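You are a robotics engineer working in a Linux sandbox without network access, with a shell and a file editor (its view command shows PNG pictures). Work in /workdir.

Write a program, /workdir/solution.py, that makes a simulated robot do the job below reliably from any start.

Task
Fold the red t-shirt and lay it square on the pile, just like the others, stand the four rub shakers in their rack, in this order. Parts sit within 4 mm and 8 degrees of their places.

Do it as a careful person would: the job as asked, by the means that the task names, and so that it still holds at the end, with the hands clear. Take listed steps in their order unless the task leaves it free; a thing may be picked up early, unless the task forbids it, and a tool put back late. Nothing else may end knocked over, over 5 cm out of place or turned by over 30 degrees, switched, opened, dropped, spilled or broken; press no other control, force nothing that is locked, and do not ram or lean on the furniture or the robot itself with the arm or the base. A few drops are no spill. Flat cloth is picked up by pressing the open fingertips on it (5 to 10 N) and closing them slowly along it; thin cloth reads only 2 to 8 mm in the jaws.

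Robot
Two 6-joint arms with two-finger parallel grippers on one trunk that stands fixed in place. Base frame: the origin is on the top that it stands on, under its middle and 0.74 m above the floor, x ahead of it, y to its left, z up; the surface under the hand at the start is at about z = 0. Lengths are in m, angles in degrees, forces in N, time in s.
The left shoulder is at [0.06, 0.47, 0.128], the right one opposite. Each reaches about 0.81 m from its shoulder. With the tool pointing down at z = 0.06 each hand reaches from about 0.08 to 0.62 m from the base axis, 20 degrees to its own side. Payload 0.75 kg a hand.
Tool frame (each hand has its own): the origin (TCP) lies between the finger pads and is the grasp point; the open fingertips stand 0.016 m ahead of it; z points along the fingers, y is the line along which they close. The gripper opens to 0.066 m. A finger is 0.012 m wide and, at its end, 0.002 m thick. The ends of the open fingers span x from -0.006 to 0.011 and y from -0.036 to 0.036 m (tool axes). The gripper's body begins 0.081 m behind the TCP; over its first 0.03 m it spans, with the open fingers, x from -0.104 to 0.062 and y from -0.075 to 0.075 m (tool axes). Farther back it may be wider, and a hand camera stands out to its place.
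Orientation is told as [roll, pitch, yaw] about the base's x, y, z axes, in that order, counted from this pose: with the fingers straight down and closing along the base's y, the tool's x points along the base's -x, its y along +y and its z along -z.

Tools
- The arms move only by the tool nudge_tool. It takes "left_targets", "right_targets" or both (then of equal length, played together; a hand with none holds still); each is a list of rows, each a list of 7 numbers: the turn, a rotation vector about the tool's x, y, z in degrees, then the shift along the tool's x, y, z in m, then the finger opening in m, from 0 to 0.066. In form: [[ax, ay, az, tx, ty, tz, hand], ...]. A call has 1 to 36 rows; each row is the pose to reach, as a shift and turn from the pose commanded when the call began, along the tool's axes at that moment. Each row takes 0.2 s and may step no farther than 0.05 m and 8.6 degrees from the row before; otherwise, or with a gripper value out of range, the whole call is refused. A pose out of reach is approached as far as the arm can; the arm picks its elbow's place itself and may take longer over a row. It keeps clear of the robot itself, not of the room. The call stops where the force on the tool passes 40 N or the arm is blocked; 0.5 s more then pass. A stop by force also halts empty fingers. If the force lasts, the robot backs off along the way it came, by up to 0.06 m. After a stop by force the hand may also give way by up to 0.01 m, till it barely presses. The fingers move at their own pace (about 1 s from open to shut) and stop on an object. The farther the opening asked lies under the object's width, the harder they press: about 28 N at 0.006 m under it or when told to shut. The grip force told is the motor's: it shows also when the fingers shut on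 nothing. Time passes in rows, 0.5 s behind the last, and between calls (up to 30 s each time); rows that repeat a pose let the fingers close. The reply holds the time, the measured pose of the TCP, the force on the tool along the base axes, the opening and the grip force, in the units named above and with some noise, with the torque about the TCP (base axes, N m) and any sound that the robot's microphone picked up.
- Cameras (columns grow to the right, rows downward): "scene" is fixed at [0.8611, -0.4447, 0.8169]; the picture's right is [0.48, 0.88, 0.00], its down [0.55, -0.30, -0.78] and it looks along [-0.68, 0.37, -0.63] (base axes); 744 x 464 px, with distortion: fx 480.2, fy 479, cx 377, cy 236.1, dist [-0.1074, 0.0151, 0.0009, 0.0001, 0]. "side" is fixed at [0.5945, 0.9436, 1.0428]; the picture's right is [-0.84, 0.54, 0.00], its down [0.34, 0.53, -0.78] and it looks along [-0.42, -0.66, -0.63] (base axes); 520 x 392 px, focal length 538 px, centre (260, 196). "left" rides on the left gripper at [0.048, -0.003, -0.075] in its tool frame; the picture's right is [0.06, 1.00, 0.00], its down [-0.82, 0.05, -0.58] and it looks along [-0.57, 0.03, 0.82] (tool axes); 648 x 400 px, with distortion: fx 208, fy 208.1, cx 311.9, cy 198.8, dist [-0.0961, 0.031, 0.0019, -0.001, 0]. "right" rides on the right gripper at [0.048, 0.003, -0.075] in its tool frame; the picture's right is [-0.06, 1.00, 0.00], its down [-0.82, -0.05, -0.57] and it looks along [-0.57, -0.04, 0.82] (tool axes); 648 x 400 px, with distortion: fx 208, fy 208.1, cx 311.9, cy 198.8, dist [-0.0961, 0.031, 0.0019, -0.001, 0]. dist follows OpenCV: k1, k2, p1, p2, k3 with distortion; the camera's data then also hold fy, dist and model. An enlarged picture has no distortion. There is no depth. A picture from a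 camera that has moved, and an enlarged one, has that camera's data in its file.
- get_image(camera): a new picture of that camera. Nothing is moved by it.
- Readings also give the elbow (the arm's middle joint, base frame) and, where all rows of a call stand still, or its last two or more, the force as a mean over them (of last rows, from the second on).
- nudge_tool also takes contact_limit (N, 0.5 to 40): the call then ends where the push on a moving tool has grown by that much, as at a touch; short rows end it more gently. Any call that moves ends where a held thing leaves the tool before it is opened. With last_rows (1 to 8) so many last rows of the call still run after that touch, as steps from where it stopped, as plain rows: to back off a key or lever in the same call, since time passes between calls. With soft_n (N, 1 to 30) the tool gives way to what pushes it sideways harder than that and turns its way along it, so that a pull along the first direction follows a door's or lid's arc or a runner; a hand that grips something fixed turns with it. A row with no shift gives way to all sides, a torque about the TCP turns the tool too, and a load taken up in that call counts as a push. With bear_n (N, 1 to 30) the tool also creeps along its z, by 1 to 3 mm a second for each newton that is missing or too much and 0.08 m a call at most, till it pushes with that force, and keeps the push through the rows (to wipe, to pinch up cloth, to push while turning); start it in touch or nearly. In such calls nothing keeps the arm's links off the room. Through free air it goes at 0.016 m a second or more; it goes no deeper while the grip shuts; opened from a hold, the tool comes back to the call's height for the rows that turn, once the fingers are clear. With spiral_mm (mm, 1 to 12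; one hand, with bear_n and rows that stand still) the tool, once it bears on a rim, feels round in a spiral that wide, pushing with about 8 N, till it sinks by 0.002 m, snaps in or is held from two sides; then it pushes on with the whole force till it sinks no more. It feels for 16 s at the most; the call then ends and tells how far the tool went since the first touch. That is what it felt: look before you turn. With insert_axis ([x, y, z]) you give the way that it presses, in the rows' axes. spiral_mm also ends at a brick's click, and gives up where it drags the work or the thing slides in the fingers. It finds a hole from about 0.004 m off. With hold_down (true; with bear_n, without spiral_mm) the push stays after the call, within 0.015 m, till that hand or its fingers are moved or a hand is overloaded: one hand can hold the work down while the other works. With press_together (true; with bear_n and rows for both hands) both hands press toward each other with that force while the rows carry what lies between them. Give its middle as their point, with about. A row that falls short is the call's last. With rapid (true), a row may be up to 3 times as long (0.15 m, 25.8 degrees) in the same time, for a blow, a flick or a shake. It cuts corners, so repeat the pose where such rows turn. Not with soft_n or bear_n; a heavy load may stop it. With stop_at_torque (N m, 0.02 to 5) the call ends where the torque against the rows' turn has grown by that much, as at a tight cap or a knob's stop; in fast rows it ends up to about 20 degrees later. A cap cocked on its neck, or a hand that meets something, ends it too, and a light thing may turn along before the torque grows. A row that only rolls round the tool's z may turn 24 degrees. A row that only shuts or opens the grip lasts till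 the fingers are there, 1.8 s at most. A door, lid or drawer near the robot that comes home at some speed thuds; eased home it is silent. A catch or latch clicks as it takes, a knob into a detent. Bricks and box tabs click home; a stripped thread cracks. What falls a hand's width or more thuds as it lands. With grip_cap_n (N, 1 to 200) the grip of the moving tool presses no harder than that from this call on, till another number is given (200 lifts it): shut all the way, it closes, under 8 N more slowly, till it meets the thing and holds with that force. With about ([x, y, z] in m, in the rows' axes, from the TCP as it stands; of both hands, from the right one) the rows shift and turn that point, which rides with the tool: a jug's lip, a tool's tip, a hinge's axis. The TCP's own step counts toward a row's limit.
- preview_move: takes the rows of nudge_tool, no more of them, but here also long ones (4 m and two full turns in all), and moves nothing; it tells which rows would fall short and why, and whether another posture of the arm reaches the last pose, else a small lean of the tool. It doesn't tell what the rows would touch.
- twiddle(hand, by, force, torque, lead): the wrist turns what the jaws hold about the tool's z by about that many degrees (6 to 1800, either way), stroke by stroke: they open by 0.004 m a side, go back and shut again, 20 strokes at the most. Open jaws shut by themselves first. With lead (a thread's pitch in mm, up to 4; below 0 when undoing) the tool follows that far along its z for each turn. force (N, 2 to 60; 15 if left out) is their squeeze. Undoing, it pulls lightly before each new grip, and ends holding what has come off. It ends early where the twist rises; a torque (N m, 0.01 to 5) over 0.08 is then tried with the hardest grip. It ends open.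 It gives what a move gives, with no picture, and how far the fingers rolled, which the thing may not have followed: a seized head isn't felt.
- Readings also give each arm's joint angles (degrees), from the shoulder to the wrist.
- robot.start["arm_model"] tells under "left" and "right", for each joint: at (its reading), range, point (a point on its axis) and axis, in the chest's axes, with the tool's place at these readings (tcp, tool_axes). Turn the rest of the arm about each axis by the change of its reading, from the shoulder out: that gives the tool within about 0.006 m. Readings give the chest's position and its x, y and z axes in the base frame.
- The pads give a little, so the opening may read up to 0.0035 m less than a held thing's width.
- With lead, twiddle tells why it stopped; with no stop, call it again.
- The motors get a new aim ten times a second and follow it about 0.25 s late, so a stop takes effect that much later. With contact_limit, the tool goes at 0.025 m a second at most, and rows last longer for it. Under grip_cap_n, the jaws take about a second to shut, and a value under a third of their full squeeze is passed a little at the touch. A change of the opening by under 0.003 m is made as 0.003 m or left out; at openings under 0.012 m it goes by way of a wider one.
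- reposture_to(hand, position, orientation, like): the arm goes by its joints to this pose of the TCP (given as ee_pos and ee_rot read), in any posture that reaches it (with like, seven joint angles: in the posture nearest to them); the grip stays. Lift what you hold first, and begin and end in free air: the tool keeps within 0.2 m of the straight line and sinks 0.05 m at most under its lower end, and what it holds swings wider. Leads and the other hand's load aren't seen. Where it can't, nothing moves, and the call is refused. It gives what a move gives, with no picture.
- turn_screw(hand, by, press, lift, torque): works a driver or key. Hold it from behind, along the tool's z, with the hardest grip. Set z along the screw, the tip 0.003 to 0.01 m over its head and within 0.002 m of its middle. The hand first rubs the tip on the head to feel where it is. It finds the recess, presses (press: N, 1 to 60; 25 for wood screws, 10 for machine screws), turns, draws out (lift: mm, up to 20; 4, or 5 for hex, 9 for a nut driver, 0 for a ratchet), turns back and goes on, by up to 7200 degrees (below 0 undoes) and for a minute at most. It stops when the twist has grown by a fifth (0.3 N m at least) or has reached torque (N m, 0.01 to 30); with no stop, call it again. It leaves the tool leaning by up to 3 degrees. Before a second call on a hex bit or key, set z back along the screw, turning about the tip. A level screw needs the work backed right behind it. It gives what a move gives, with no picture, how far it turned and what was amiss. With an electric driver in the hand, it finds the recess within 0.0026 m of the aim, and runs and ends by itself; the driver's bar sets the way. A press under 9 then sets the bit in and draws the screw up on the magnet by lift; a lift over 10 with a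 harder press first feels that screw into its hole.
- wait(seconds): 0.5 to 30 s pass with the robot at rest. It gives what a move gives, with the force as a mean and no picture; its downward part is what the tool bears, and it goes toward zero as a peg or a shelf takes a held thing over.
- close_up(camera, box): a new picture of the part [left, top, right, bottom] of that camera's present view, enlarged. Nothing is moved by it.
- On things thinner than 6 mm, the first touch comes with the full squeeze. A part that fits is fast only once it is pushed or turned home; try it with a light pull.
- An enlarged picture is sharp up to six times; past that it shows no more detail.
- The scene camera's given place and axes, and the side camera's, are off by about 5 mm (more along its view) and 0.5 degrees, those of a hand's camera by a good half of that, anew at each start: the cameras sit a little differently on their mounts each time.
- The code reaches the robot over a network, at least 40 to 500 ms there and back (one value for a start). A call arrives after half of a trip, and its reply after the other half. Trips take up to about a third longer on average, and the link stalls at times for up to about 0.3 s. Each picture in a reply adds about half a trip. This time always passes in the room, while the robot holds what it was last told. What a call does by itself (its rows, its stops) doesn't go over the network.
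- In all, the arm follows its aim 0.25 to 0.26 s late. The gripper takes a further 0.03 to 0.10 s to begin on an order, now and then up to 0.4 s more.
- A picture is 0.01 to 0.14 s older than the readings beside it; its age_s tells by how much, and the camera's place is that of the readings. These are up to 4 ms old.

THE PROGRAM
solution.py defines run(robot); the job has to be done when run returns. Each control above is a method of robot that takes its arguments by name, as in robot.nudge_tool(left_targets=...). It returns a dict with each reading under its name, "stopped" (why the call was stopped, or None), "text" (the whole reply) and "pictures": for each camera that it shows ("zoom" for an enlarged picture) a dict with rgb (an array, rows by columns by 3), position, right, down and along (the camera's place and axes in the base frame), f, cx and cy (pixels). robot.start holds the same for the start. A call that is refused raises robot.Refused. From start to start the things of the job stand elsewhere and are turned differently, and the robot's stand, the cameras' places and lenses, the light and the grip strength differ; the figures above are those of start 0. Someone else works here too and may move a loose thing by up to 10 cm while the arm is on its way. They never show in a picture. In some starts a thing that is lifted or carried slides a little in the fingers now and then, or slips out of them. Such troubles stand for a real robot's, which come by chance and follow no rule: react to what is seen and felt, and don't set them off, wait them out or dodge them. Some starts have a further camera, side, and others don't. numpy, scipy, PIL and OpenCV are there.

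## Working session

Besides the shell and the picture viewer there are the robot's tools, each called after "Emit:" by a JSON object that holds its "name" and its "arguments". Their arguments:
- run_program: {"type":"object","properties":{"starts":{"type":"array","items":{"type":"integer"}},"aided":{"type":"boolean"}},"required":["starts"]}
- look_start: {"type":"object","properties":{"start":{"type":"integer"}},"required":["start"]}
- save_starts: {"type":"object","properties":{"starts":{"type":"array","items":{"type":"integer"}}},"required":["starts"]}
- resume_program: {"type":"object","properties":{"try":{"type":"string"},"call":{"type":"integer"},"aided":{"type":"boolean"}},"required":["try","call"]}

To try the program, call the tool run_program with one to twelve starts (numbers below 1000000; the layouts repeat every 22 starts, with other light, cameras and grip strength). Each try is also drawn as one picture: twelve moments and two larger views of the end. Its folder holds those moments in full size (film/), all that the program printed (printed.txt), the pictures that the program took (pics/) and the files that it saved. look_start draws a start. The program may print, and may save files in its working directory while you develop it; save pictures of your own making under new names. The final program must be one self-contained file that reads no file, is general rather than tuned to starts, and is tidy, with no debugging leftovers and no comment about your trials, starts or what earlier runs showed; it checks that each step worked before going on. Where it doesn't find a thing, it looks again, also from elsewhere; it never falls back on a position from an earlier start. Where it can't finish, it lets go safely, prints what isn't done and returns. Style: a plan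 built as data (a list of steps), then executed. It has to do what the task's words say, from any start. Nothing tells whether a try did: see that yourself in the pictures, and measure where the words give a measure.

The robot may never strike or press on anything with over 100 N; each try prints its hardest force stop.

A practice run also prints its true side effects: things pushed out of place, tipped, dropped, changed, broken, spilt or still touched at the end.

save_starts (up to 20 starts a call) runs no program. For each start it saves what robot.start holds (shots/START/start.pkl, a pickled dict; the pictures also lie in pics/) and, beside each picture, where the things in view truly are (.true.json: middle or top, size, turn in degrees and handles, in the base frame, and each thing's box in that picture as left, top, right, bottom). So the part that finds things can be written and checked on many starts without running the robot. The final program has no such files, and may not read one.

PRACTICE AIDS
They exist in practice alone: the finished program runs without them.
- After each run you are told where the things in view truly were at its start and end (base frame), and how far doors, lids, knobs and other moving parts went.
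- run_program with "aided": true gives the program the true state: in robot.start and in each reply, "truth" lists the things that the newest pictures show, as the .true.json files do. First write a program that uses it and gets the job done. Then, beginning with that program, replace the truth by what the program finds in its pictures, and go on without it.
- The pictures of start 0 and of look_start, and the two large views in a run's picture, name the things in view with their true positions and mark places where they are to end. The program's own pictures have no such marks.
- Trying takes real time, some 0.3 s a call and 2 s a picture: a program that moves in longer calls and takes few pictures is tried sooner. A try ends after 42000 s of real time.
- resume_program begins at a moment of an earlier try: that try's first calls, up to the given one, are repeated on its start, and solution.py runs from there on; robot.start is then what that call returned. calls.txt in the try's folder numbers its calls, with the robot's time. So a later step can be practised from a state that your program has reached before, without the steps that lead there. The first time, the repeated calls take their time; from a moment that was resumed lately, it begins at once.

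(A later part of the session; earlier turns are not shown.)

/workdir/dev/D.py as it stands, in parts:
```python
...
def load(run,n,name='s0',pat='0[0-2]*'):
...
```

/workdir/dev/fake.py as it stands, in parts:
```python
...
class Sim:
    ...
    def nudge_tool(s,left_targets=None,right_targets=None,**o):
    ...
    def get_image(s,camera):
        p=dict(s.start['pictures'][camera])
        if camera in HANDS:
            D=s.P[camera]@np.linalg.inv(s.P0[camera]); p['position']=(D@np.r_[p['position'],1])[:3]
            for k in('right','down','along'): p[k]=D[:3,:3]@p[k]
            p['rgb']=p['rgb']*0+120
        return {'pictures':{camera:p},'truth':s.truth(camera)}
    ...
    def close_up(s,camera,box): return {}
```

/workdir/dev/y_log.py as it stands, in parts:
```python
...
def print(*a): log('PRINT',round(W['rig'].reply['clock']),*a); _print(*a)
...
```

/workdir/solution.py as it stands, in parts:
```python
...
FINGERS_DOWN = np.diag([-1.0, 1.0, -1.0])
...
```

View /tmp/a.png

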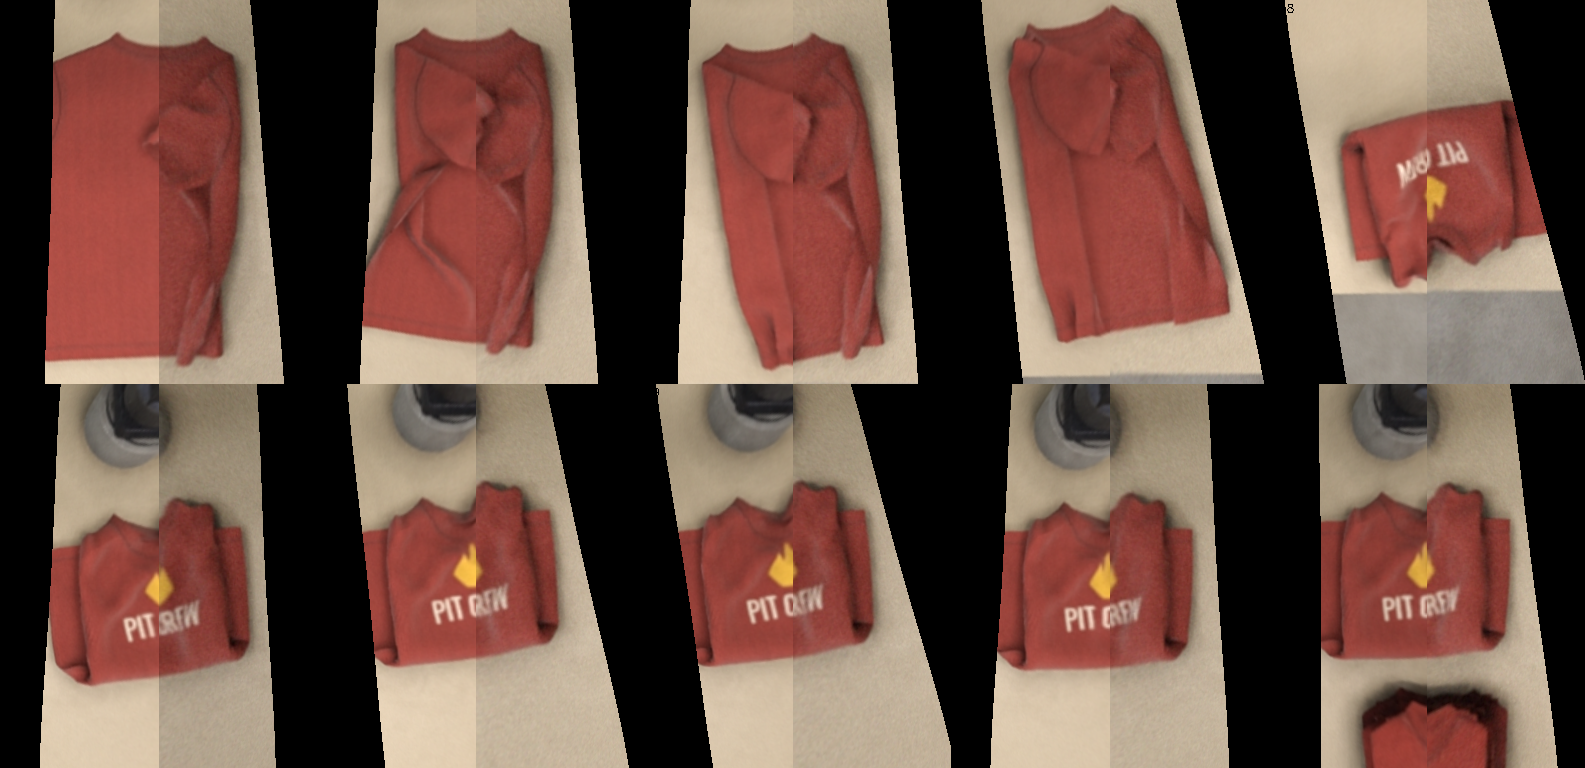

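```bash
cd /workdir/runs/031_start97; ls; sed -n 168,200p calls.txt | cut -c1-250; ls film; cd ../../dev; python3 cs.py 2 1 031:97:173_scene,184_scene 2>&1 | tail -3; cat cs.py
```

```text
cal.pkl
calls.txt
film
film.png
pics
printed.txt
solution.py
168 270.9 s nudge_tool
169 272.6 s nudge_tool
170 275.0 s nudge_tool
171 275.4 s get_image
172 275.8 s get_image
173 277.1 s nudge_tool
174 277.4 s get_image
175 277.9 s get_image
176 282.1 s nudge_tool
177 282.4 s get_image
178 287.8 s nudge_tool
179 288.1 s get_image
180 289.7 s nudge_tool
181 291.1 s nudge_tool
182 298.1 s nudge_tool
183 301.7 s nudge_tool
184 302.9 s nudge_tool
185 306.8 s nudge_tool
186 307.1 s get_image
187 307.6 s get_image
188 311.5 s nudge_tool
189 312.9 s nudge_tool
190 313.2 s get_image
191 313.7 s get_image
192 314.2 s get_image
193 315.5 s nudge_tool
194 315.9 s get_image
195 320.1 s nudge_tool
196 320.4 s get_image
197 320.8 s get_image
198 321.3 s get_image
199 321.8 s get_image
200 323.2 s nudge_tool
00_0s.png
01_44s.png
02_93s.png
03_139s.png
04_192s.png
05_254s.png
06_332s.png
07_373s.png
08_413s.png
09_463s.png
10_570s.png
11_669s.png
"cs.py cols scale RUN:n:pic,pic ... -> /tmp/a.png"
import sys,cv2,glob,numpy as np
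cols=int(sys.argv[1]); k=float(sys.argv[2]); ims=[]
for a in sys.argv[3:]:
    r,n,ps=a.split(':')
    for p in ps.split(','):
        f=sorted(glob.glob(f'/workdir/runs/{r}_start{n}/pics/{p}*.png') or glob.glob(f'/workdir/runs/{r}_start{n}/{p}*.png'))[0]; im=cv2.imread(f); W,H=int(648*k),int(400*k)
        s=min(W/im.shape[1],H/im.shape[0]); im=cv2.resize(im,None,fx=s,fy=s,interpolation=cv2.INTER_AREA); o=np.zeros((H,W,3),np.uint8); o[:im.shape[0],:im.shape[1]]=im[:H,:W]
        cv2.putText(o,f'{n}:{p}',(3,14),0,.5,(0,255,255),1); ims.append(o)
while len(ims)%cols: ims.append(ims[0]*0)
cv2.imwrite('/tmp/a.png',np.vstack([np.hstack(ims[i:i+cols]) for i in range(0,len(ims),cols)]))
```

```bash
cd /workdir/dev; python3 cs.py 3 .8 031:97:171_scene,173_scene,184_scene,169_left,170_right,186_scene,182_left,183_right,204_scene; cat ../runs/031_start97/pics/173_scene.json | head -c 600; grep -c . ../runs/031_start97/calls.txt
```

```text
{"position": [0.617, -0.5072, 0.7662], "right": [0.7045, 0.7097, 0.0], "down": [0.4804, -0.4769, -0.7361], "along": [-0.5224, 0.5186, -0.6769], "f": 478.1, "cx": 377.0, "cy": 236.1, "fy": 476.9, "dist": [-0.1074, 0.0151, 0.0009, 0.0001, 0], "model": "radial", "age_s": 0.103}412
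```

View /tmp/a.png

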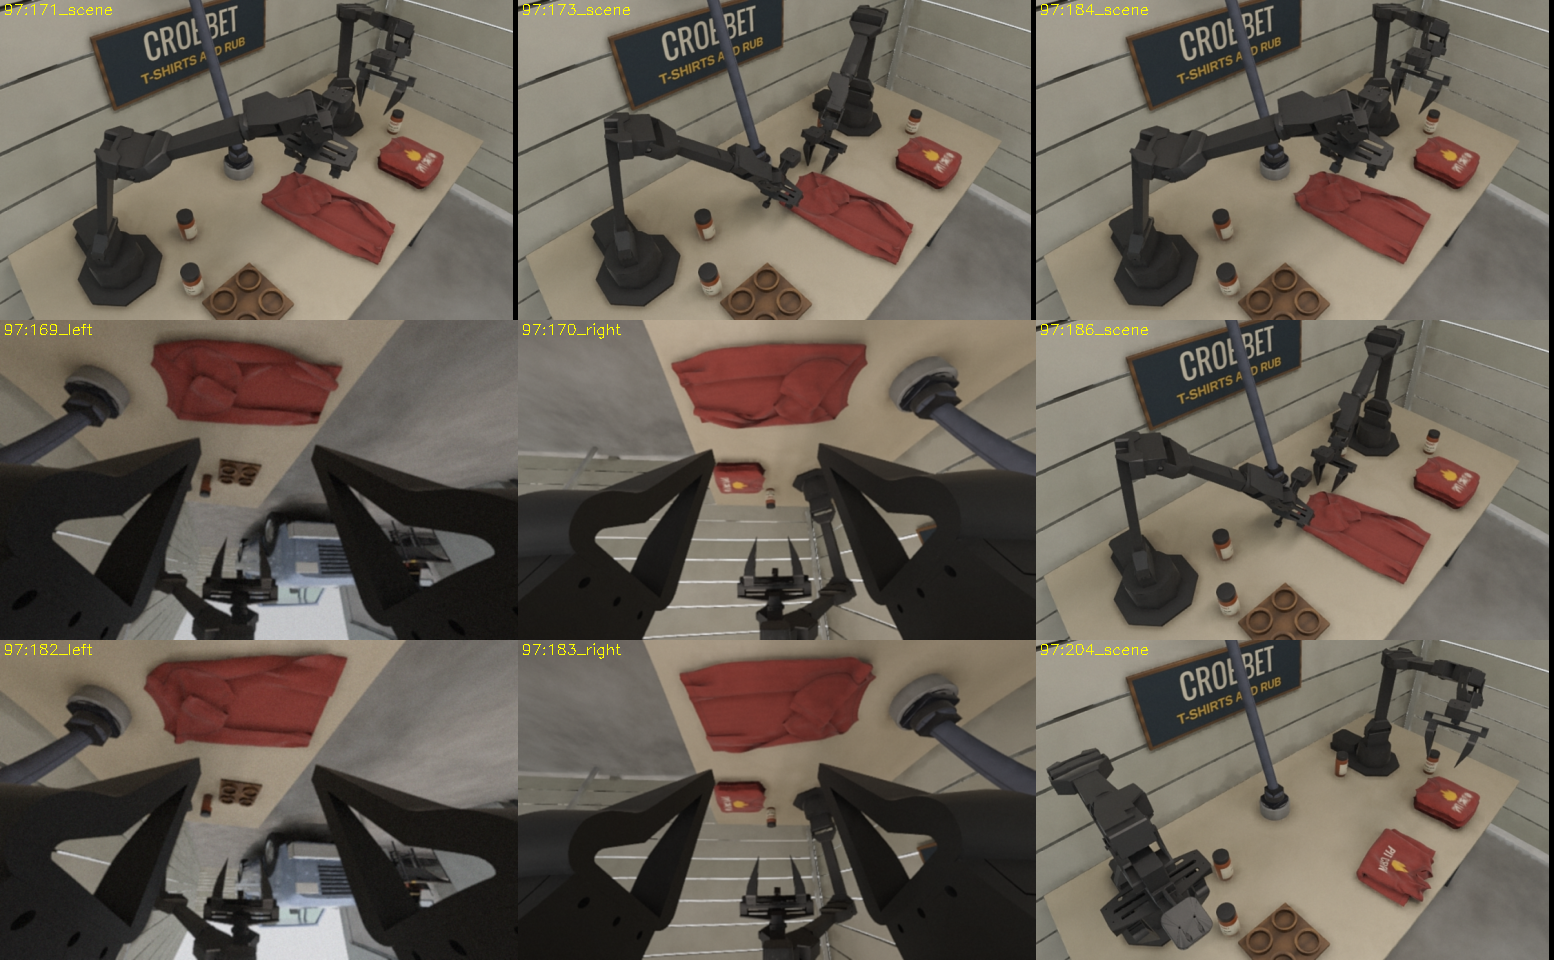

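```bash
cd /workdir/runs/031_start97; sed -n 140,168p calls.txt | tr '\n' ';'; echo; cd ..; grep -l "pinch got no hold" */printed.txt | tail -20; cat ../dev/y_log.py | head -60
```

```text
140 219.5 s nudge_tool;141 219.8 s get_image;142 220.3 s get_image;143 221.8 s nudge_tool;144 222.1 s get_image;145 222.6 s get_image;146 223.1 s get_image;147 226.3 s nudge_tool;148 226.6 s get_image;149 228.2 s nudge_tool;150 229.8 s nudge_tool;151 241.3 s nudge_tool;152 243.0 s nudge_tool;153 244.4 s nudge_tool;154 246.1 s nudge_tool;155 248.7 s nudge_tool;156 249.0 s get_image;157 249.5 s get_image;158 250.0 s get_image;159 253.3 s nudge_tool;160 253.6 s get_image;161 255.1 s nudge_tool;162 256.1 s nudge_tool;163 257.5 s nudge_tool;164 259.1 s nudge_tool;165 262.4 s nudge_tool;166 263.8 s nudge_tool;167 269.4 s nudge_tool;168 270.9 s nudge_tool;
027_start66/printed.txt
027_start75/printed.txt
029_start85/printed.txt
031_start97/printed.txt


# ======== dev logging
import pickle, traceback
KEYS={0: [0.8611, -0.4447, 0.8169], 1: [0.7478, 0.2271, 0.8163], 2: [0.8541, 0.2491, 0.8313], 3: [0.2683, 0.7929, 1.0738], 4: [0.9828, 0.1521, 0.8279], 5: [0.6093, -0.5188, 1.1902], 6: [0.0495, -0.5448, 0.9983], 7: [0.6767, -0.1217, 0.9905], 8: [1.1013, 0.6173, 0.9086], 9: [0.7106, -0.5382, 1.1465], 10: [-0.0473, 0.7638, 1.2941], 11: [0.7795, 0.3854, 0.6086], 12: [1.0785, 0.3218, 0.8714], 13: [0.6958, 0.1759, 0.9681], 14: [0.8486, 0.0836, 0.8948], 15: [0.3443, 0.847, 0.6523], 16: [0.9339, 0.4815, 1.0687], 17: [-0.0033, 0.5659, 0.8991], 18: [0.7715, 0.384, 0.8658], 19: [0.6913, 0.3875, 0.81], 20: [0.5069, 0.4492, 0.9773], 21: [1.0272, 0.0637, 0.7745], 22: [0.7999, 0.1817, 0.9378], 23: [0.2074, -1.2481, 1.2381], 24: [0.7654, 0.2095, 0.9243], 25: [1.0669, 0.2261, 0.9479], 26: [0.9275, 0.2658, 0.8678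], 27: [0.5721, -0.3276, 0.8598], 28: [0.6448, -0.2214, 0.9765], 29: [0.5665, 0.3926, 0.9526], 30: [0.0231, -0.8779, 0.8083], 31: [0.7595, -0.2829, 0.7368], 32: [0.5636, 0.5141, 0.9338], 33: [0.6334, 0.3467, 0.8107], 34: [0.804, 0.0475, 0.7408], 35: [0.8356, -0.385, 1.1967], 36: [1.1995, 0.1278, 1.0251], 37: [1.5198, 0.0324, 1.1095], 38: [0.946, 0.1506, 1.2001], 39: [0.8218, 0.1685, 0.7879]}
def start_no(robot):
    p=robot.start['pictures']['scene']['position']
    return min(KEYS,key=lambda k:np.abs(np.array(KEYS[k])-p).sum())
LOG=[]
def log(*a):
    s=' '.join(str(np.round(x,3)) if isinstance(x,(np.ndarray,float)) else str(x) for x in a); LOG.append(s); open('log.txt','w').write('\n'.join(LOG)+'\n')
def mosaic(name,views,frame,h=.006,u=(-.06,.44),v=(-.27,.27),res=.001,pts=None,lines=()):
    g=np.stack(np.meshgrid(np.arange(*u,res),np.arange(*v,res),indexing='ij'),-1); W=frame.world(g,h); ims=[]
    for V in views:
        im=np.nan_to_num(V.sample(V.rgb,W)).astype(np.uint8)[...,::-1].copy()
        for a,b in lines: cv2.line(im,*[(int((p[1]-v[0])/res),int((p[0]-u[0])/res)) for p in (a,b)],(0,255,0),1)
        ims.append(im)
    cv2.imwrite(name+'.png',np.hstack(ims))
def zoom(rig,cam,P,r=.25):
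    V=rig.look(cam) if cam in HANDS else rig.fixed[cam]
    px=V.project(np.array([P+[a,b,c] for a in(-r,r) for b in(-r,r) for c in(0,.1)])); H,W=V.rgb.shape[:2]
    box=[max(0,px[:,0].min()),max(0,px[:,1].min()),min(W,px[:,0].max()),min(H,px[:,1].max())]
    try: rig.robot.close_up(camera=cam,box=[int(b) for b in box])
    except Exception as e: log('zoom',e)

mm=lambda v:(np.asarray(v)*1000).round().astype(int).tolist()
def fr(f): return mm(f.origin[:2])+[round(float(f.yaw),1)] if f else None
W={}
def spy(cls,name,f,pre=None):
    old=cls[name] if isinstance(cls,dict) else getattr(cls,name)
    def new(*a,**k):
        if pre: pre(*a)
        r=old(*a,**k); f(r,*a); return r
    cls.__setitem__(name,new) if isinstance(cls,dict) else setattr(cls,name,new)
_print=print
def print(*a): log('PRINT',round(W['rig'].reply['clock']),*a); _print(*a)
def truths():
    return W['rig'].robot.get_image(camera='scene').get('truth',[]) if 'truth' in W['rig'].robot.start else []
def truth_now(tag,f):
    T=truths(); t=[t for t in T if t['name']=='red t-shirt']; P=sorted([t for t in T if t['name'].startswith('folded')],key=lambda t:-t['centre'][2])
    if P and f is None: f=Frame(at_height(P[0]['centre'],0),P[0]['yaw']-90)
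    if t and f: log('T',tag,'corners',mm(f.local(t[0]['corners'])),'hem',mm(f.local(t[0]['own_corners'][:2])),'neck',mm(f.local(t[0]['neck'])),'top',t[0]['top_z'],'slabs',fr(f),[mm(f.local(p['centre'])) for p in P[1:]])
def made(s,*a,**k): W[type(s).__name__]=s
def rigged(r,s,robot):
    W['rig']=s; s.fixed={c:View(robot.start['pictures'][c]) for c in s.fixed_cameras}
spy(Rig,'__init__',rigged)
for c in (Table,PileWork,ShirtWork,ShakerWork): spy(c,'__init__',lambda r,s,*a:made(s))
spy(ShirtWork,'_look',lambda r,s:W.update(views=r)); spy(PileWork,'look',lambda r,s:W.update(view=r))
G=globals()
spy(G,'calibrate',lambda r,*a:log(' cal',fr(r[0]),np.array(r[1])))
spy(G,'pinch',lambda r,rig,T,*a:log(' pinch',[(h[0],rig.opening(h),mm(tip_of(rig.where(h))-tip_of(T[h]))) for h in T],round(rig.reply['clock'])))
spy(G,'holds_cloth',lambda r,rig,h:r or log('  no cloth',h,rig.opening(h)))
spy(Rig,'follow',lambda r,g,*a:r or log('  stop',str(g.reply['stopped'])[:110],[k for k in g.reply if 'reach' in k],[mm(g.where(h)[:3,3]) for h in a[0]]))
spy(PileWork,'measure',lambda r,s:log(' pile',fr(s.table.pile)))
spy(PileWork,'_push',lambda r,s,h,p,e:log(' push',h,len(p),fr(e)))
spy(ShirtWork,'side_is_in',lambda r,s,h:log(' side',h,r,mm(s._overhang(h)),fr(s.frame)))
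spy(ShirtWork,'_measure_halved',lambda r,w:log(' halved',fr(w.frame),mm([edge(w.points,0,s*.095,(-.06,.06),.03) for s in(-1,1)]),mm([edge(w.points,1,s*.09,(u-.02,u+.02),.04) for s in(1,-1) for u in(-.05,.06)])))
spy(Table,'survey',lambda r,t,*a:log(' survey',fr(t.pile),fr(t.rack),[mm(s.centre)+([] if s.stands else [round(bearing(s.axis))]) for s in t.loose],t.filled))
spy(Table,'inspect_rack',lambda r,t:log(' rack',fr(t.rack),t.filled))
spy(ShakerWork,'_take_aim',lambda r,s,h,sh,*a:log(' aim',h,mm(sh.centre),np.round(r[0]),'->',mm(r[1][0].centre),np.round(r[1][1:]),round(s.rig.reply['clock'])))
```

```bash
cd /workdir/dev; cat > t45.py <<'EOF'
import glob,re,sys
for d in sorted(glob.glob('/workdir/runs/0[23][12479]_start*')):
    if d.split('/')[-1][:3] not in('022','024','027','029','031'): continue
    L=[l.split() for l in open(d+'/calls.txt')]; t=[float(l[1]) for l in L]; k=''.join({'nudge_tool':'n','get_image':'g'}.get(l[3],'o') for l in L)
    out=[]
    for m in re.finditer(r'gn{1,2}g(n{7,})',k):
        a,b=m.span(1); dur=[round(t[i]-t[i-1],1) for i in range(a,b)]
        if max(dur)>6.9: out.append((a+1,dur))
    miss='MISS' if 'pinch got' in open(d+'/printed.txt').read() else ''
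    if out or miss: print(d.split('/')[-1],miss,[o for o in out if o[0]<260][:3])
EOF
python3 t45.py | cut -c1-330
```

```text
022_start40  [(132, [1.1, 0.9, 1.2, 1.3, 1.5, 11.4, 1.1])]
022_start41  [(123, [1.2, 1.1, 1.0, 1.4, 1.6, 11.2, 1.2, 2.9, 1.8, 1.7, 4.0]), (142, [1.2, 1.0, 1.1, 1.2, 1.7, 7.0, 1.2, 6.6, 1.4, 1.6, 2.5]), (188, [1.2, 1.0, 1.2, 1.4, 1.7, 7.2, 1.5, 6.5, 1.4, 1.9, 4.0, 3.9])]
022_start42  [(108, [1.0, 1.0, 0.9, 1.2, 1.5, 7.7, 1.0, 2.5, 1.3, 1.5, 3.9])]
022_start43  [(86, [1.2, 1.2, 1.6, 11.2, 1.2, 4.5, 2.1, 1.6, 5.1]), (152, [1.1, 1.0, 0.9, 1.4, 1.7, 7.0, 1.2, 6.4, 1.4, 1.6, 2.2])]
022_start45  [(143, [0.9, 1.1, 1.4, 11.2, 1.1, 6.4, 1.2, 1.7, 2.3]), (187, [0.9, 0.8, 1.1, 1.4, 7.3, 1.0, 6.3, 1.2, 1.7, 4.0, 3.8])]
022_start46  [(137, [1.1, 1.1, 1.6, 7.2, 1.1, 4.6, 1.4, 1.5, 5.4]), (167, [1.1, 1.0, 1.4, 1.5, 7.2, 1.6, 6.5, 5.8, 1.6, 2.3]), (212, [1.1, 1.2, 1.5, 7.4, 1.1, 6.6, 1.3, 1.8, 4.0, 3.7])]
022_start47  [(149, [1.1, 1.0, 1.0, 1.4, 1.6, 11.4, 1.2, 6.4, 1.4, 1.7, 2.2]), (195, [1.1, 1.2, 1.6, 7.4, 1.2, 6.4, 1.2, 1.8, 4.2, 3.8])]
022_start48  [(107, [1.2, 0.9, 1.0, 1.2, 1.6, 11.2, 1.3, 2.8, 1.4, 1.5, 4.1]), (126, [1.3, 1.0, 1.2, 1.3, 2.1, 11.4, 1.3, 6.4, 1.4, 1.5, 2.5]), (172, [1.5, 1.6, 7.6, 1.2, 6.4, 1.6, 1.8, 4.2, 3.8])]
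022_start49  [(198, [0.9, 0.8, 0.8, 1.1, 1.4, 11.2, 1.0, 6.3, 1.2, 1.6, 4.0, 3.6])]
022_start50  [(116, [0.9, 1.1, 1.4, 7.4, 1.1, 2.7, 2.0, 1.5, 3.9])]
022_start51  [(107, [1.0, 1.2, 0.8, 1.3, 1.5, 7.1, 1.1, 2.8, 1.3, 1.6, 3.9]), (126, [1.0, 0.9, 0.9, 1.3, 1.5, 15.7, 1.1, 6.4, 1.1, 1.5, 2.4])]
024_start52  [(149, [1.1, 1.0, 1.0, 1.1, 1.6, 7.1, 1.7, 6.5, 5.7, 1.5, 2.4])]
024_start53  [(131, [1.2, 1.0, 1.2, 1.7, 7.0, 1.3, 2.9, 1.4, 1.6, 4.3]), (149, [1.4, 1.2, 1.0, 1.4, 1.7, 8.2, 1.2, 6.5, 1.4, 1.8, 2.5]), (195, [1.7, 1.7, 7.1, 1.7, 6.5, 1.4, 1.9, 4.0, 3.9])]
024_start54  [(163, [1.2, 1.0, 1.0, 1.4, 1.6, 7.0, 1.3, 6.4, 1.4, 1.7, 2.2]), (209, [1.3, 1.1, 1.4, 1.6, 7.1, 1.2, 6.6, 1.5, 1.8, 4.0, 3.9])]
024_start55  [(193, [1.1, 0.9, 1.0, 1.1, 1.7, 7.1, 1.2, 6.3, 1.3, 1.8, 4.1, 3.8])]
024_start57  [(108, [0.9, 0.8, 0.7, 1.0, 1.4, 11.1, 1.5, 6.3, 1.2, 1.4, 2.2])]
024_start58  [(129, [1.1, 0.8, 0.9, 1.4, 1.7, 11.3, 1.6, 6.3, 5.7, 1.5, 2.1])]
024_start59  [(153, [0.9, 0.8, 0.8, 1.5, 1.3, 7.1, 1.4, 6.6, 1.1, 1.4, 2.1]), (210, [0.8, 1.2, 1.4, 7.0, 1.0, 6.2, 1.0, 1.6, 3.8, 3.8])]
024_start60  [(176, [0.9, 0.8, 0.8, 1.2, 1.3, 7.2, 1.0, 6.2, 1.2, 1.6, 4.0, 3.8])]
024_start61  [(158, [1.0, 0.8, 1.2, 1.4, 7.0, 1.0, 2.6, 1.2, 1.4, 4.1]), (176, [1.0, 1.0, 1.4, 7.6, 1.0, 6.3, 1.2, 1.6, 2.4])]
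027_start64  [(171, [1.1, 1.4, 7.0, 1.0, 4.0, 1.6, 1.5, 5.1]), (202, [0.9, 0.8, 0.8, 1.0, 1.4, 7.4, 1.1, 5.4, 5.6, 1.4, 2.1])]
027_start65  [(151, [1.1, 1.5, 1.5, 7.1, 1.1, 5.5, 1.3, 1.6, 2.1])]
027_start66 MISS [(76, [1.5, 1.6, 7.0, 1.1, 2.6, 1.4, 1.5, 4.2]), (123, [1.2, 0.9, 1.4, 1.6, 7.2, 1.2, 5.6, 1.4, 1.7, 2.3]), (183, [1.0, 1.4, 1.6, 7.0, 1.1, 6.5, 1.3, 1.8, 4.0, 3.8])]
027_start68  [(182, [1.2, 0.9, 1.2, 1.6, 7.0, 1.1, 6.5, 5.8, 1.8, 4.0, 3.8])]
027_start70  [(111, [0.9, 1.0, 0.8, 1.1, 1.5, 7.1, 1.0, 2.7, 2.1, 1.5, 4.1]), (130, [1.0, 1.3, 1.4, 7.3, 1.6, 5.5, 1.3, 1.5, 2.3])]
027_start71  [(144, [1.0, 0.8, 1.2, 1.3, 7.0, 1.5, 5.4, 1.2, 1.3, 2.4]), (189, [0.9, 0.7, 0.8, 1.0, 1.3, 7.2, 0.9, 6.2, 1.2, 1.6, 4.0, 3.6])]
027_start72  [(135, [1.0, 1.0, 1.4, 11.4, 1.6, 5.5, 5.6, 1.5, 2.2])]
027_start75 MISS [(118, [0.9, 1.0, 1.4, 7.0, 1.0, 4.0, 1.1, 1.4, 4.9]), (233, [0.9, 1.0, 1.4, 7.4, 0.9, 6.4, 5.5, 1.7, 3.9, 3.6])]
029_start76  [(134, [1.0, 0.8, 0.9, 1.3, 1.4, 9.5, 1.0, 2.6, 1.3, 1.5, 4.0]), (167, [1.0, 1.1, 1.5, 14.5, 1.0, 2.7, 1.3, 1.5, 4.0]), (241, [1.1, 1.5, 11.3, 1.0, 6.3, 5.7, 1.8, 3.9, 3.7])]
029_start77  [(146, [1.5, 1.3, 1.8, 7.2, 1.8, 5.9, 1.7, 1.8, 2.5]), (190, [1.9, 1.9, 11.6, 1.3, 6.9, 1.6, 1.9, 4.4, 4.0])]
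029_start78  [(146, [1.1, 1.0, 1.0, 1.4, 1.7, 7.2, 1.6, 5.6, 1.4, 1.7, 2.4])]
029_start79  [(108, [1.0, 0.9, 0.8, 1.2, 1.4, 9.9, 1.1, 2.9, 2.6, 1.5, 4.1]), (127, [1.0, 1.1, 1.5, 11.5, 1.5, 5.6, 5.6, 1.6, 2.5]), (171, [1.0, 0.9, 0.9, 1.3, 1.6, 7.2, 1.9, 6.3, 1.3, 1.6, 4.2, 3.7])]
029_start80  [(86, [1.2, 1.5, 1.6, 7.2, 1.2, 2.6, 1.5, 1.6, 4.2]), (135, [1.2, 1.2, 1.6, 11.7, 1.7, 5.7, 1.4, 1.6, 2.2])]
029_start81  [(194, [1.0, 1.3, 1.5, 7.2, 1.7, 5.7, 1.3, 1.4, 2.4]), (249, [1.0, 0.9, 0.9, 1.2, 1.5, 11.3, 1.1, 6.4, 1.3, 1.7, 3.9, 3.7])]
029_start82  [(103, [1.5, 1.1, 1.4, 1.7, 7.5, 1.3, 4.4, 1.5, 1.8, 5.4]), (191, [1.6, 1.1, 1.1, 1.5, 1.8, 7.5, 1.5, 6.6, 1.6, 2.0, 4.2, 4.0])]
029_start83  [(223, [1.3, 1.5, 7.0, 1.1, 6.5, 1.0, 1.9, 3.9, 3.7])]
029_start84  [(164, [1.4, 1.2, 1.3, 1.7, 7.6, 2.0, 5.9, 1.5, 2.0, 2.6]), (220, [1.4, 1.2, 1.1, 1.6, 1.7, 7.2, 1.5, 6.6, 1.6, 1.9, 4.2, 4.0])]
029_start85 MISS []
029_start86  [(152, [1.3, 1.1, 1.0, 1.3, 1.7, 7.3, 1.8, 5.7, 1.5, 1.9, 2.3]), (198, [1.3, 1.5, 1.9, 7.1, 1.9, 6.5, 1.5, 1.9, 4.4, 3.9])]
031_start107  [(148, [1.3, 1.1, 1.5, 7.2, 1.1, 5.6, 1.5, 1.5, 2.2])]
031_start87  [(109, [1.2, 1.2, 1.6, 7.1, 1.2, 2.6, 1.9, 1.6, 4.0]), (155, [1.2, 1.1, 1.1, 1.4, 1.6, 7.8, 1.8, 5.6, 1.4, 1.7, 2.4])]
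031_start88  [(126, [1.4, 1.1, 1.1, 1.4, 1.9, 7.0, 1.4, 5.7, 1.5, 1.7, 2.5])]
031_start89  [(79, [1.1, 0.9, 0.9, 1.3, 1.5, 8.8, 1.1, 2.4, 1.3, 1.5, 3.9]), (132, [1.1, 0.9, 1.0, 1.0, 1.5, 7.0, 1.1, 5.6, 6.1, 1.4, 2.3])]
031_start90  [(83, [0.9, 1.1, 1.4, 7.1, 1.1, 2.4, 1.3, 1.5, 4.2]), (100, [0.9, 1.1, 1.4, 7.3, 1.6, 4.0, 1.3, 1.5, 5.0])]
031_start91  [(150, [1.2, 1.1, 1.5, 7.1, 1.6, 5.7, 1.2, 1.7, 2.5])]
031_start93  [(153, [0.9, 1.4, 1.4, 7.5, 1.0, 5.6, 1.3, 1.5, 2.4])]
031_start94  [(122, [0.9, 0.8, 0.9, 1.1, 1.4, 12.2, 1.1, 2.7, 2.0, 1.5, 3.9]), (141, [0.9, 0.8, 1.0, 1.3, 1.4, 7.1, 1.0, 5.4, 1.3, 1.4, 2.6]), (187, [0.9, 0.9, 1.0, 1.4, 7.0, 1.1, 6.2, 5.7, 1.6, 3.9, 3.7])]
031_start95  [(107, [1.1, 1.2, 1.5, 7.1, 1.2, 2.7, 1.4, 1.5, 4.0]), (124, [1.1, 0.9, 1.0, 1.3, 1.5, 7.3, 1.7, 5.6, 1.3, 1.5, 2.4]), (170, [1.2, 1.1, 0.9, 1.1, 1.5, 11.4, 1.1, 6.4, 1.3, 1.7, 4.2, 3.8])]
031_start96  [(120, [1.3, 1.6, 7.0, 1.2, 4.4, 1.4, 1.6, 5.1]), (133, [1.2, 1.0, 1.0, 0.9, 1.6, 7.0, 1.2, 2.6, 1.3, 1.6, 4.1]), (181, [1.2, 1.4, 1.5, 7.2, 1.7, 5.9, 1.3, 1.6, 2.5])]
031_start97 MISS [(85, [1.4, 1.7, 7.0, 1.3, 4.2, 1.5, 1.6, 5.2]), (149, [1.6, 1.6, 11.5, 1.7, 1.4, 1.7, 2.6]), (232, [1.2, 1.2, 1.7, 7.0, 1.2, 6.5, 1.4, 1.8, 4.1, 3.8])]
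```

```bash
cd /workdir/dev; cat mkr; cat ../runs/031_start97/printed.txt; cat fake.py | head -40; cat L.py
```

```text
#!/usr/bin/env python3
"mkr exp.py RUN:state ... : dev build with embedded states"
import sys,pickle,base64,os
sys.path.insert(0,'/workdir/dev'); from u import start
S={}
for a in sys.argv[2:]:
    run,n,name=a.split(':'); d=pickle.load(open(f'/workdir/runs/{run}_start{n}/{name}.pkl','rb')); S[int(n)]=d
mods=os.environ.get('M','a_geom b_arm c_view d_cal e_cloth').split()
src=''.join(open(f'/workdir/dev/{m}.py').read() for m in mods+['x_dev'])+'\nimport base64\nSTATES=pickle.loads(base64.b64decode(%r))\n'%base64.b64encode(pickle.dumps(S)).decode()+'''
def resume(robot):
    rig=Rig.__new__(Rig); rig.robot=robot; rig.arms={}; p=robot.get_image(camera='scene')['pictures']['scene']; rig.fixed={'scene':View(p)}; rig.fixed_cameras=['scene']
    n=min(KEYS,key=lambda k:np.abs(np.array(KEYS[k])-p['position']).sum()); d=dict(STATES[n])
    for h,v in d.pop('arms').items(): a=Arm.__new__(Arm); a.__dict__.update(v); rig.arms[h]=a
    rig.wait(.5)
    return rig,n,{k:Frame(*v) if isinstance(v,tuple) and len(v)==2 and np.shape(v[0])==(3,) else v for k,v in d.items()}
'''+open('/workdir/dev/'+sys.argv[1]).read()
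open('/workdir/solution.py','w').write(src); os.system('date')
a pinch got no hold of the cloth; looking again
turn the shirt round: the shirt does not lie folded with its print on top
"kinematic stand-in for the robot: checks row limits, returns the start's pictures"
from L import *
class Sim:
    class Refused(Exception): pass
    def __init__(s,i):
        s.start=start(i); s.start['truth']=truth(i); s.r={k:v for k,v in s.start.items()}; s.n=0; s.rows=0
        s.P={h:pose(s.r[h+'_ee_pos'],Rotation.from_euler('xyz',s.r[h+'_ee_rot'],degrees=True).as_matrix()@FINGERS_DOWN) for h in HANDS}; s.P0=dict(s.P); s.tr=[]
    def nudge_tool(s,left_targets=None,right_targets=None,**o):
        s.n+=1; P0=dict(s.P); T={h:np.array(t) for h,t in (('left',left_targets),('right',right_targets)) if t is not None}
        for k in range(len(next(iter(T.values())))):
            for h,t in T.items():
                assert 1<=len(t)<=36 and 0<=t[k,6]<=.066
                Q=P0[h]@pose(t[k,3:6],turn(t[k,:3],1)); a=np.linalg.norm(turn_between(s.P[h],Q)); d=np.linalg.norm((Q-s.P[h])[:3,3])
                assert a<8.6 and d<.05,(h,k,a,d)
                s.P[h]=Q; s.r[h+'_gripper_width']=t[k,6] or getattr(s,'held',.003)
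            s.rows+=1; s.tr.append(dict(s.P))
        for h in HANDS: s.r[h+'_ee_pos']=s.P[h][:3,3].tolist(); s.r[h+'_ee_rot']=Rotation.from_matrix(s.P[h][:3,:3]@FINGERS_DOWN).as_euler('xyz',degrees=True).tolist()
        s.r['stopped']=None; s.r['clock']=s.rows*.2+s.n*.7; return dict(s.r)
    def preview_move(s,**k): s.n+=0; s.pv=getattr(s,'pv',0)+1; return {'text':'every row is in reach'}
    def wait(s,seconds): return dict(s.r)
    def get_image(s,camera):
        p=dict(s.start['pictures'][camera])
        if camera in HANDS:
            D=s.P[camera]@np.linalg.inv(s.P0[camera]); p['position']=(D@np.r_[p['position'],1])[:3]
            for k in('right','down','along'): p[k]=D[:3,:3]@p[k]
            p['rgb']=p['rgb']*0+120
        return {'pictures':{camera:p},'truth':s.truth(camera)}
    def truth(s,c):
        s.k=getattr(s,'k',0)+(c=='scene')
        return [dict(t,centre=[min(t['centre'][0],.37),.17,t['centre'][2]]) if 0 else t for t in s.start['truth']]
    def close_up(s,camera,box): return {}
import os
for _f in os.environ.get('M','a_geom b_arm c_view d_cal e_cloth f_find g_shake h_shirt i_plan').split(): exec(compile(open(f'/workdir/dev/{_f}.py').read(),_f,'exec'))
import pickle,glob,json,sys,time
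from u import start,truth,loadpic
np.set_printoptions(precision=2,suppress=True,linewidth=200)
def tframe(t):
    C=np.array(t['own_corners'])[:,:2]; n=np.array(t['neck'])[:2]; src=np.array([[.385,.1505],[.385,-.1505],[.079,-.23],[.079,.23],[0,0]]); dst=np.vstack([C,n])
    a=src-src.mean(0); b=dst-dst.mean(0); th=np.arctan2((a[:,0]*b[:,1]-a[:,1]*b[:,0]).sum(),(a*b).sum()); M=np.array([[np.cos(th),np.sin(th)],[-np.sin(th),np.cos(th)]])
    return Frame(np.r_[dst.mean(0)-src.mean(0)@M,0],np.degrees(th))
class Fake:
    def __init__(s,i): s.start=start(i)
```

```bash
cd /workdir/dev; cat > z3.py <<'EOF'


def run(robot):
    import pickle
    def show(tag, r):
        print(tag, {k: r[k] for k in r if k.startswith(('left', 'right', 'clock', 'stopped')) and 'joint' not in k and 'elbow' not in k and 'moment' not in k})
        print('   ', [l for l in r['text'].split('\n') if not l.startswith(('left_', 'right_', 'chest', 'clock'))][:6])
        for c in ('left', 'right'): robot.get_image(camera=c)
        robot.close_up(camera='scene', box=[340, 200, 580, 390])
    s = robot.start; show('start', s)
    R = Rotation.from_euler('xyz', s['left_ee_rot'], degrees=True).as_matrix() @ FINGERS_DOWN
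    rows = [[0] * 6 + [w] for w in (.052 * .66, .052 * .33, 0)]
    show('closed', robot.nudge_tool(left_targets=rows, right_targets=rows, bear_n=7, insert_axis=(-R[2]).tolist()))
EOF
python3 - <<'EOF'
import pickle,numpy as np
print({h:np.degrees(e[:6]).round(1) for h,e in pickle.load(open('/workdir/runs/031_start97/cal.pkl','rb')).items()})
EOF
./mkf z3.py
```

```text
{'left': array([ 1.8,  0.3, -0.5, -3.7,  4.2, -3.5]), 'right': array([ 1. ,  0.1, -0.2, -1.1,  0.5, -1.2])}
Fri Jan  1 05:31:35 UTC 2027
```

Emit:
{"name": "resume_program", "arguments": {"try": "031_start97", "call": 151}}

```text
start 97: the program ran to its end; ended at 251 s after 7 calls; force stops 0; side effects: crew tee is still touched; picture: runs/033_start97/film.png
truly, at the start (base frame, m): red t-shirt middle [0.287, 0.048, 0.002], its own corners (two of the hem, then the upper outer ends) [[0.484, 0.209, 0.002], [0.5, -0.091, 0.002], [0.199, -0.188, 0.003], [0.174, 0.272, 0.003]], the middle of its top edge [0.107, 0.038, 0.002], 100% lying open; rub shaker middle [0.239, -0.361, 0.046], turned 12.0 degrees; rub shaker middle [0.135, -0.26, 0.046], turned 161.0 degrees; rub shaker middle [0.024, 0.311, 0.046], turned 152.0 degrees; rub shaker middle [0.326, 0.245, 0.046], turned -52.0 degrees; display rack middle [0.36, -0.295, 0.014], turned 90.0 degrees; folded red t-shirt middle [0.394, 0.425, 0.051], turned 91.0 degrees; folded red t-shirt middle [0.399, 0.424, 0.03], turned 92.0 degrees; folded red t-shirt middle [0.393, 0.43, 0.01], turned 89.0 degrees
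truly, at the end (base frame, m): red t-shirt middle [0.299, 0.059, 0.007], its own corners (two of the hem, then the upper outer ends) [[0.478, 0.187, 0.002], [0.496, 0.037, 0.028], [0.2, 0.08, 0.028], [0.236, 0.036, 0.014]], the middle of its top edge [0.137, 0.019, 0.005], 60% lying open; rub shaker middle [0.239, -0.361, 0.046], turned 12.0 degrees; rub shaker middle [0.097, -0.275, 0.046], turned 167.0 degrees; rub shaker middle [0.024, 0.311, 0.046], turned 152.0 degrees; rub shaker middle [0.257, 0.575, 0.046], turned 10.0 degrees; display rack middle [0.36, -0.295, 0.014], turned 90.0 degrees; folded red t-shirt middle [0.394, 0.425, 0.051], turned 91.0 degrees; folded red t-shirt middle [0.399, 0.424, 0.03], turned 92.0 degrees; folded red t-shirt middle [0.393, 0.43, 0.01], turned 89.0 degrees
start {'stopped': None, 'clock': 241.3, 'left_ee_pos': [0.1396, 0.1042, 0.025], 'left_ee_rot': [6.1, -31.1, -90.8], 'left_wrist_force': [1.6, -0.3, 7.0], 'left_mean force': [0.95, 0.64, 9.12], 'left_gripper_width': 0.0, 'left_gripper_force': 23.8, 'right_ee_pos': [0.1786, -0.0409, 0.0231], 'right_ee_rot': [0.5, -29.7, 95.7], 'right_wrist_force': [0.7, 1.4, 10.0], 'right_mean force': [0.87, 0.28, 9.16], 'right_gripper_width': 0.008, 'right_gripper_force': 4.5}
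    ["left joints allow a turn about the tool's z of: [160.0, -190.0]", "right joints allow a turn about the tool's z of: [230.0, -120.0]"]
closed {'stopped': None, 'clock': 249.9, 'left_ee_pos': [0.1398, 0.1063, 0.0236], 'left_ee_rot': [5.6, -30.7, -90.0], 'left_wrist_force': [0.3, 0.9, 7.6], 'left_mean force': [0.89, 0.23, 9.02], 'left_gripper_width': 0.0, 'left_gripper_force': 24.3, 'right_ee_pos': [0.179, -0.0414, 0.023], 'right_ee_rot': [0.2, -29.3, 96.3], 'right_wrist_force': [0.1, -1.0, 9.3], 'right_mean force': [0.48, -1.33, 9.2], 'right_gripper_width': 0.006, 'right_gripper_force': 10.9}
    ["left joints allow a turn about the tool's z of: [160.0, -190.0]", "right joints allow a turn about the tool's z of: [230.0, -120.0]"]
```

```bash
cd /workdir/dev; ./mkf; ls ../runs/033_start97/pics | tail -14 | tr '\n' ' '; python3 - <<'EOF'
import glob,cv2,numpy as np
fs=sorted(glob.glob('/workdir/runs/033_start97/pics/*.png'))[-6:-3]; print(fs)
ims=[cv2.imread(f) for f in fs]; a=cv2.imread('/workdir/runs/031_start97/pics/173_scene.png')[200:390,340:580]; ims.append(a)
ims=[cv2.resize(i,(780,560 if k>1 else 480),interpolation=cv2.INTER_CUBIC) for k,i in enumerate(ims)]
cv2.imwrite('/tmp/a.png',cv2.convertScaleAbs(np.vstack([np.hstack(ims[:2]),np.hstack([ims[3],ims[2]])]),alpha=1.3))
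EOF
```

```text
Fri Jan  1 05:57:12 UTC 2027
182_left.json 182_left.png 183_right.json 183_right.png 184_zoom.json 184_zoom.png 186_left.json 186_left.png 187_right.json 187_right.png 188_zoom.json 188_zoom.png ['/workdir/runs/033_start97/pics/182_left.png', '/workdir/runs/033_start97/pics/183_right.png', '/workdir/runs/033_start97/pics/184_zoom.png']
```

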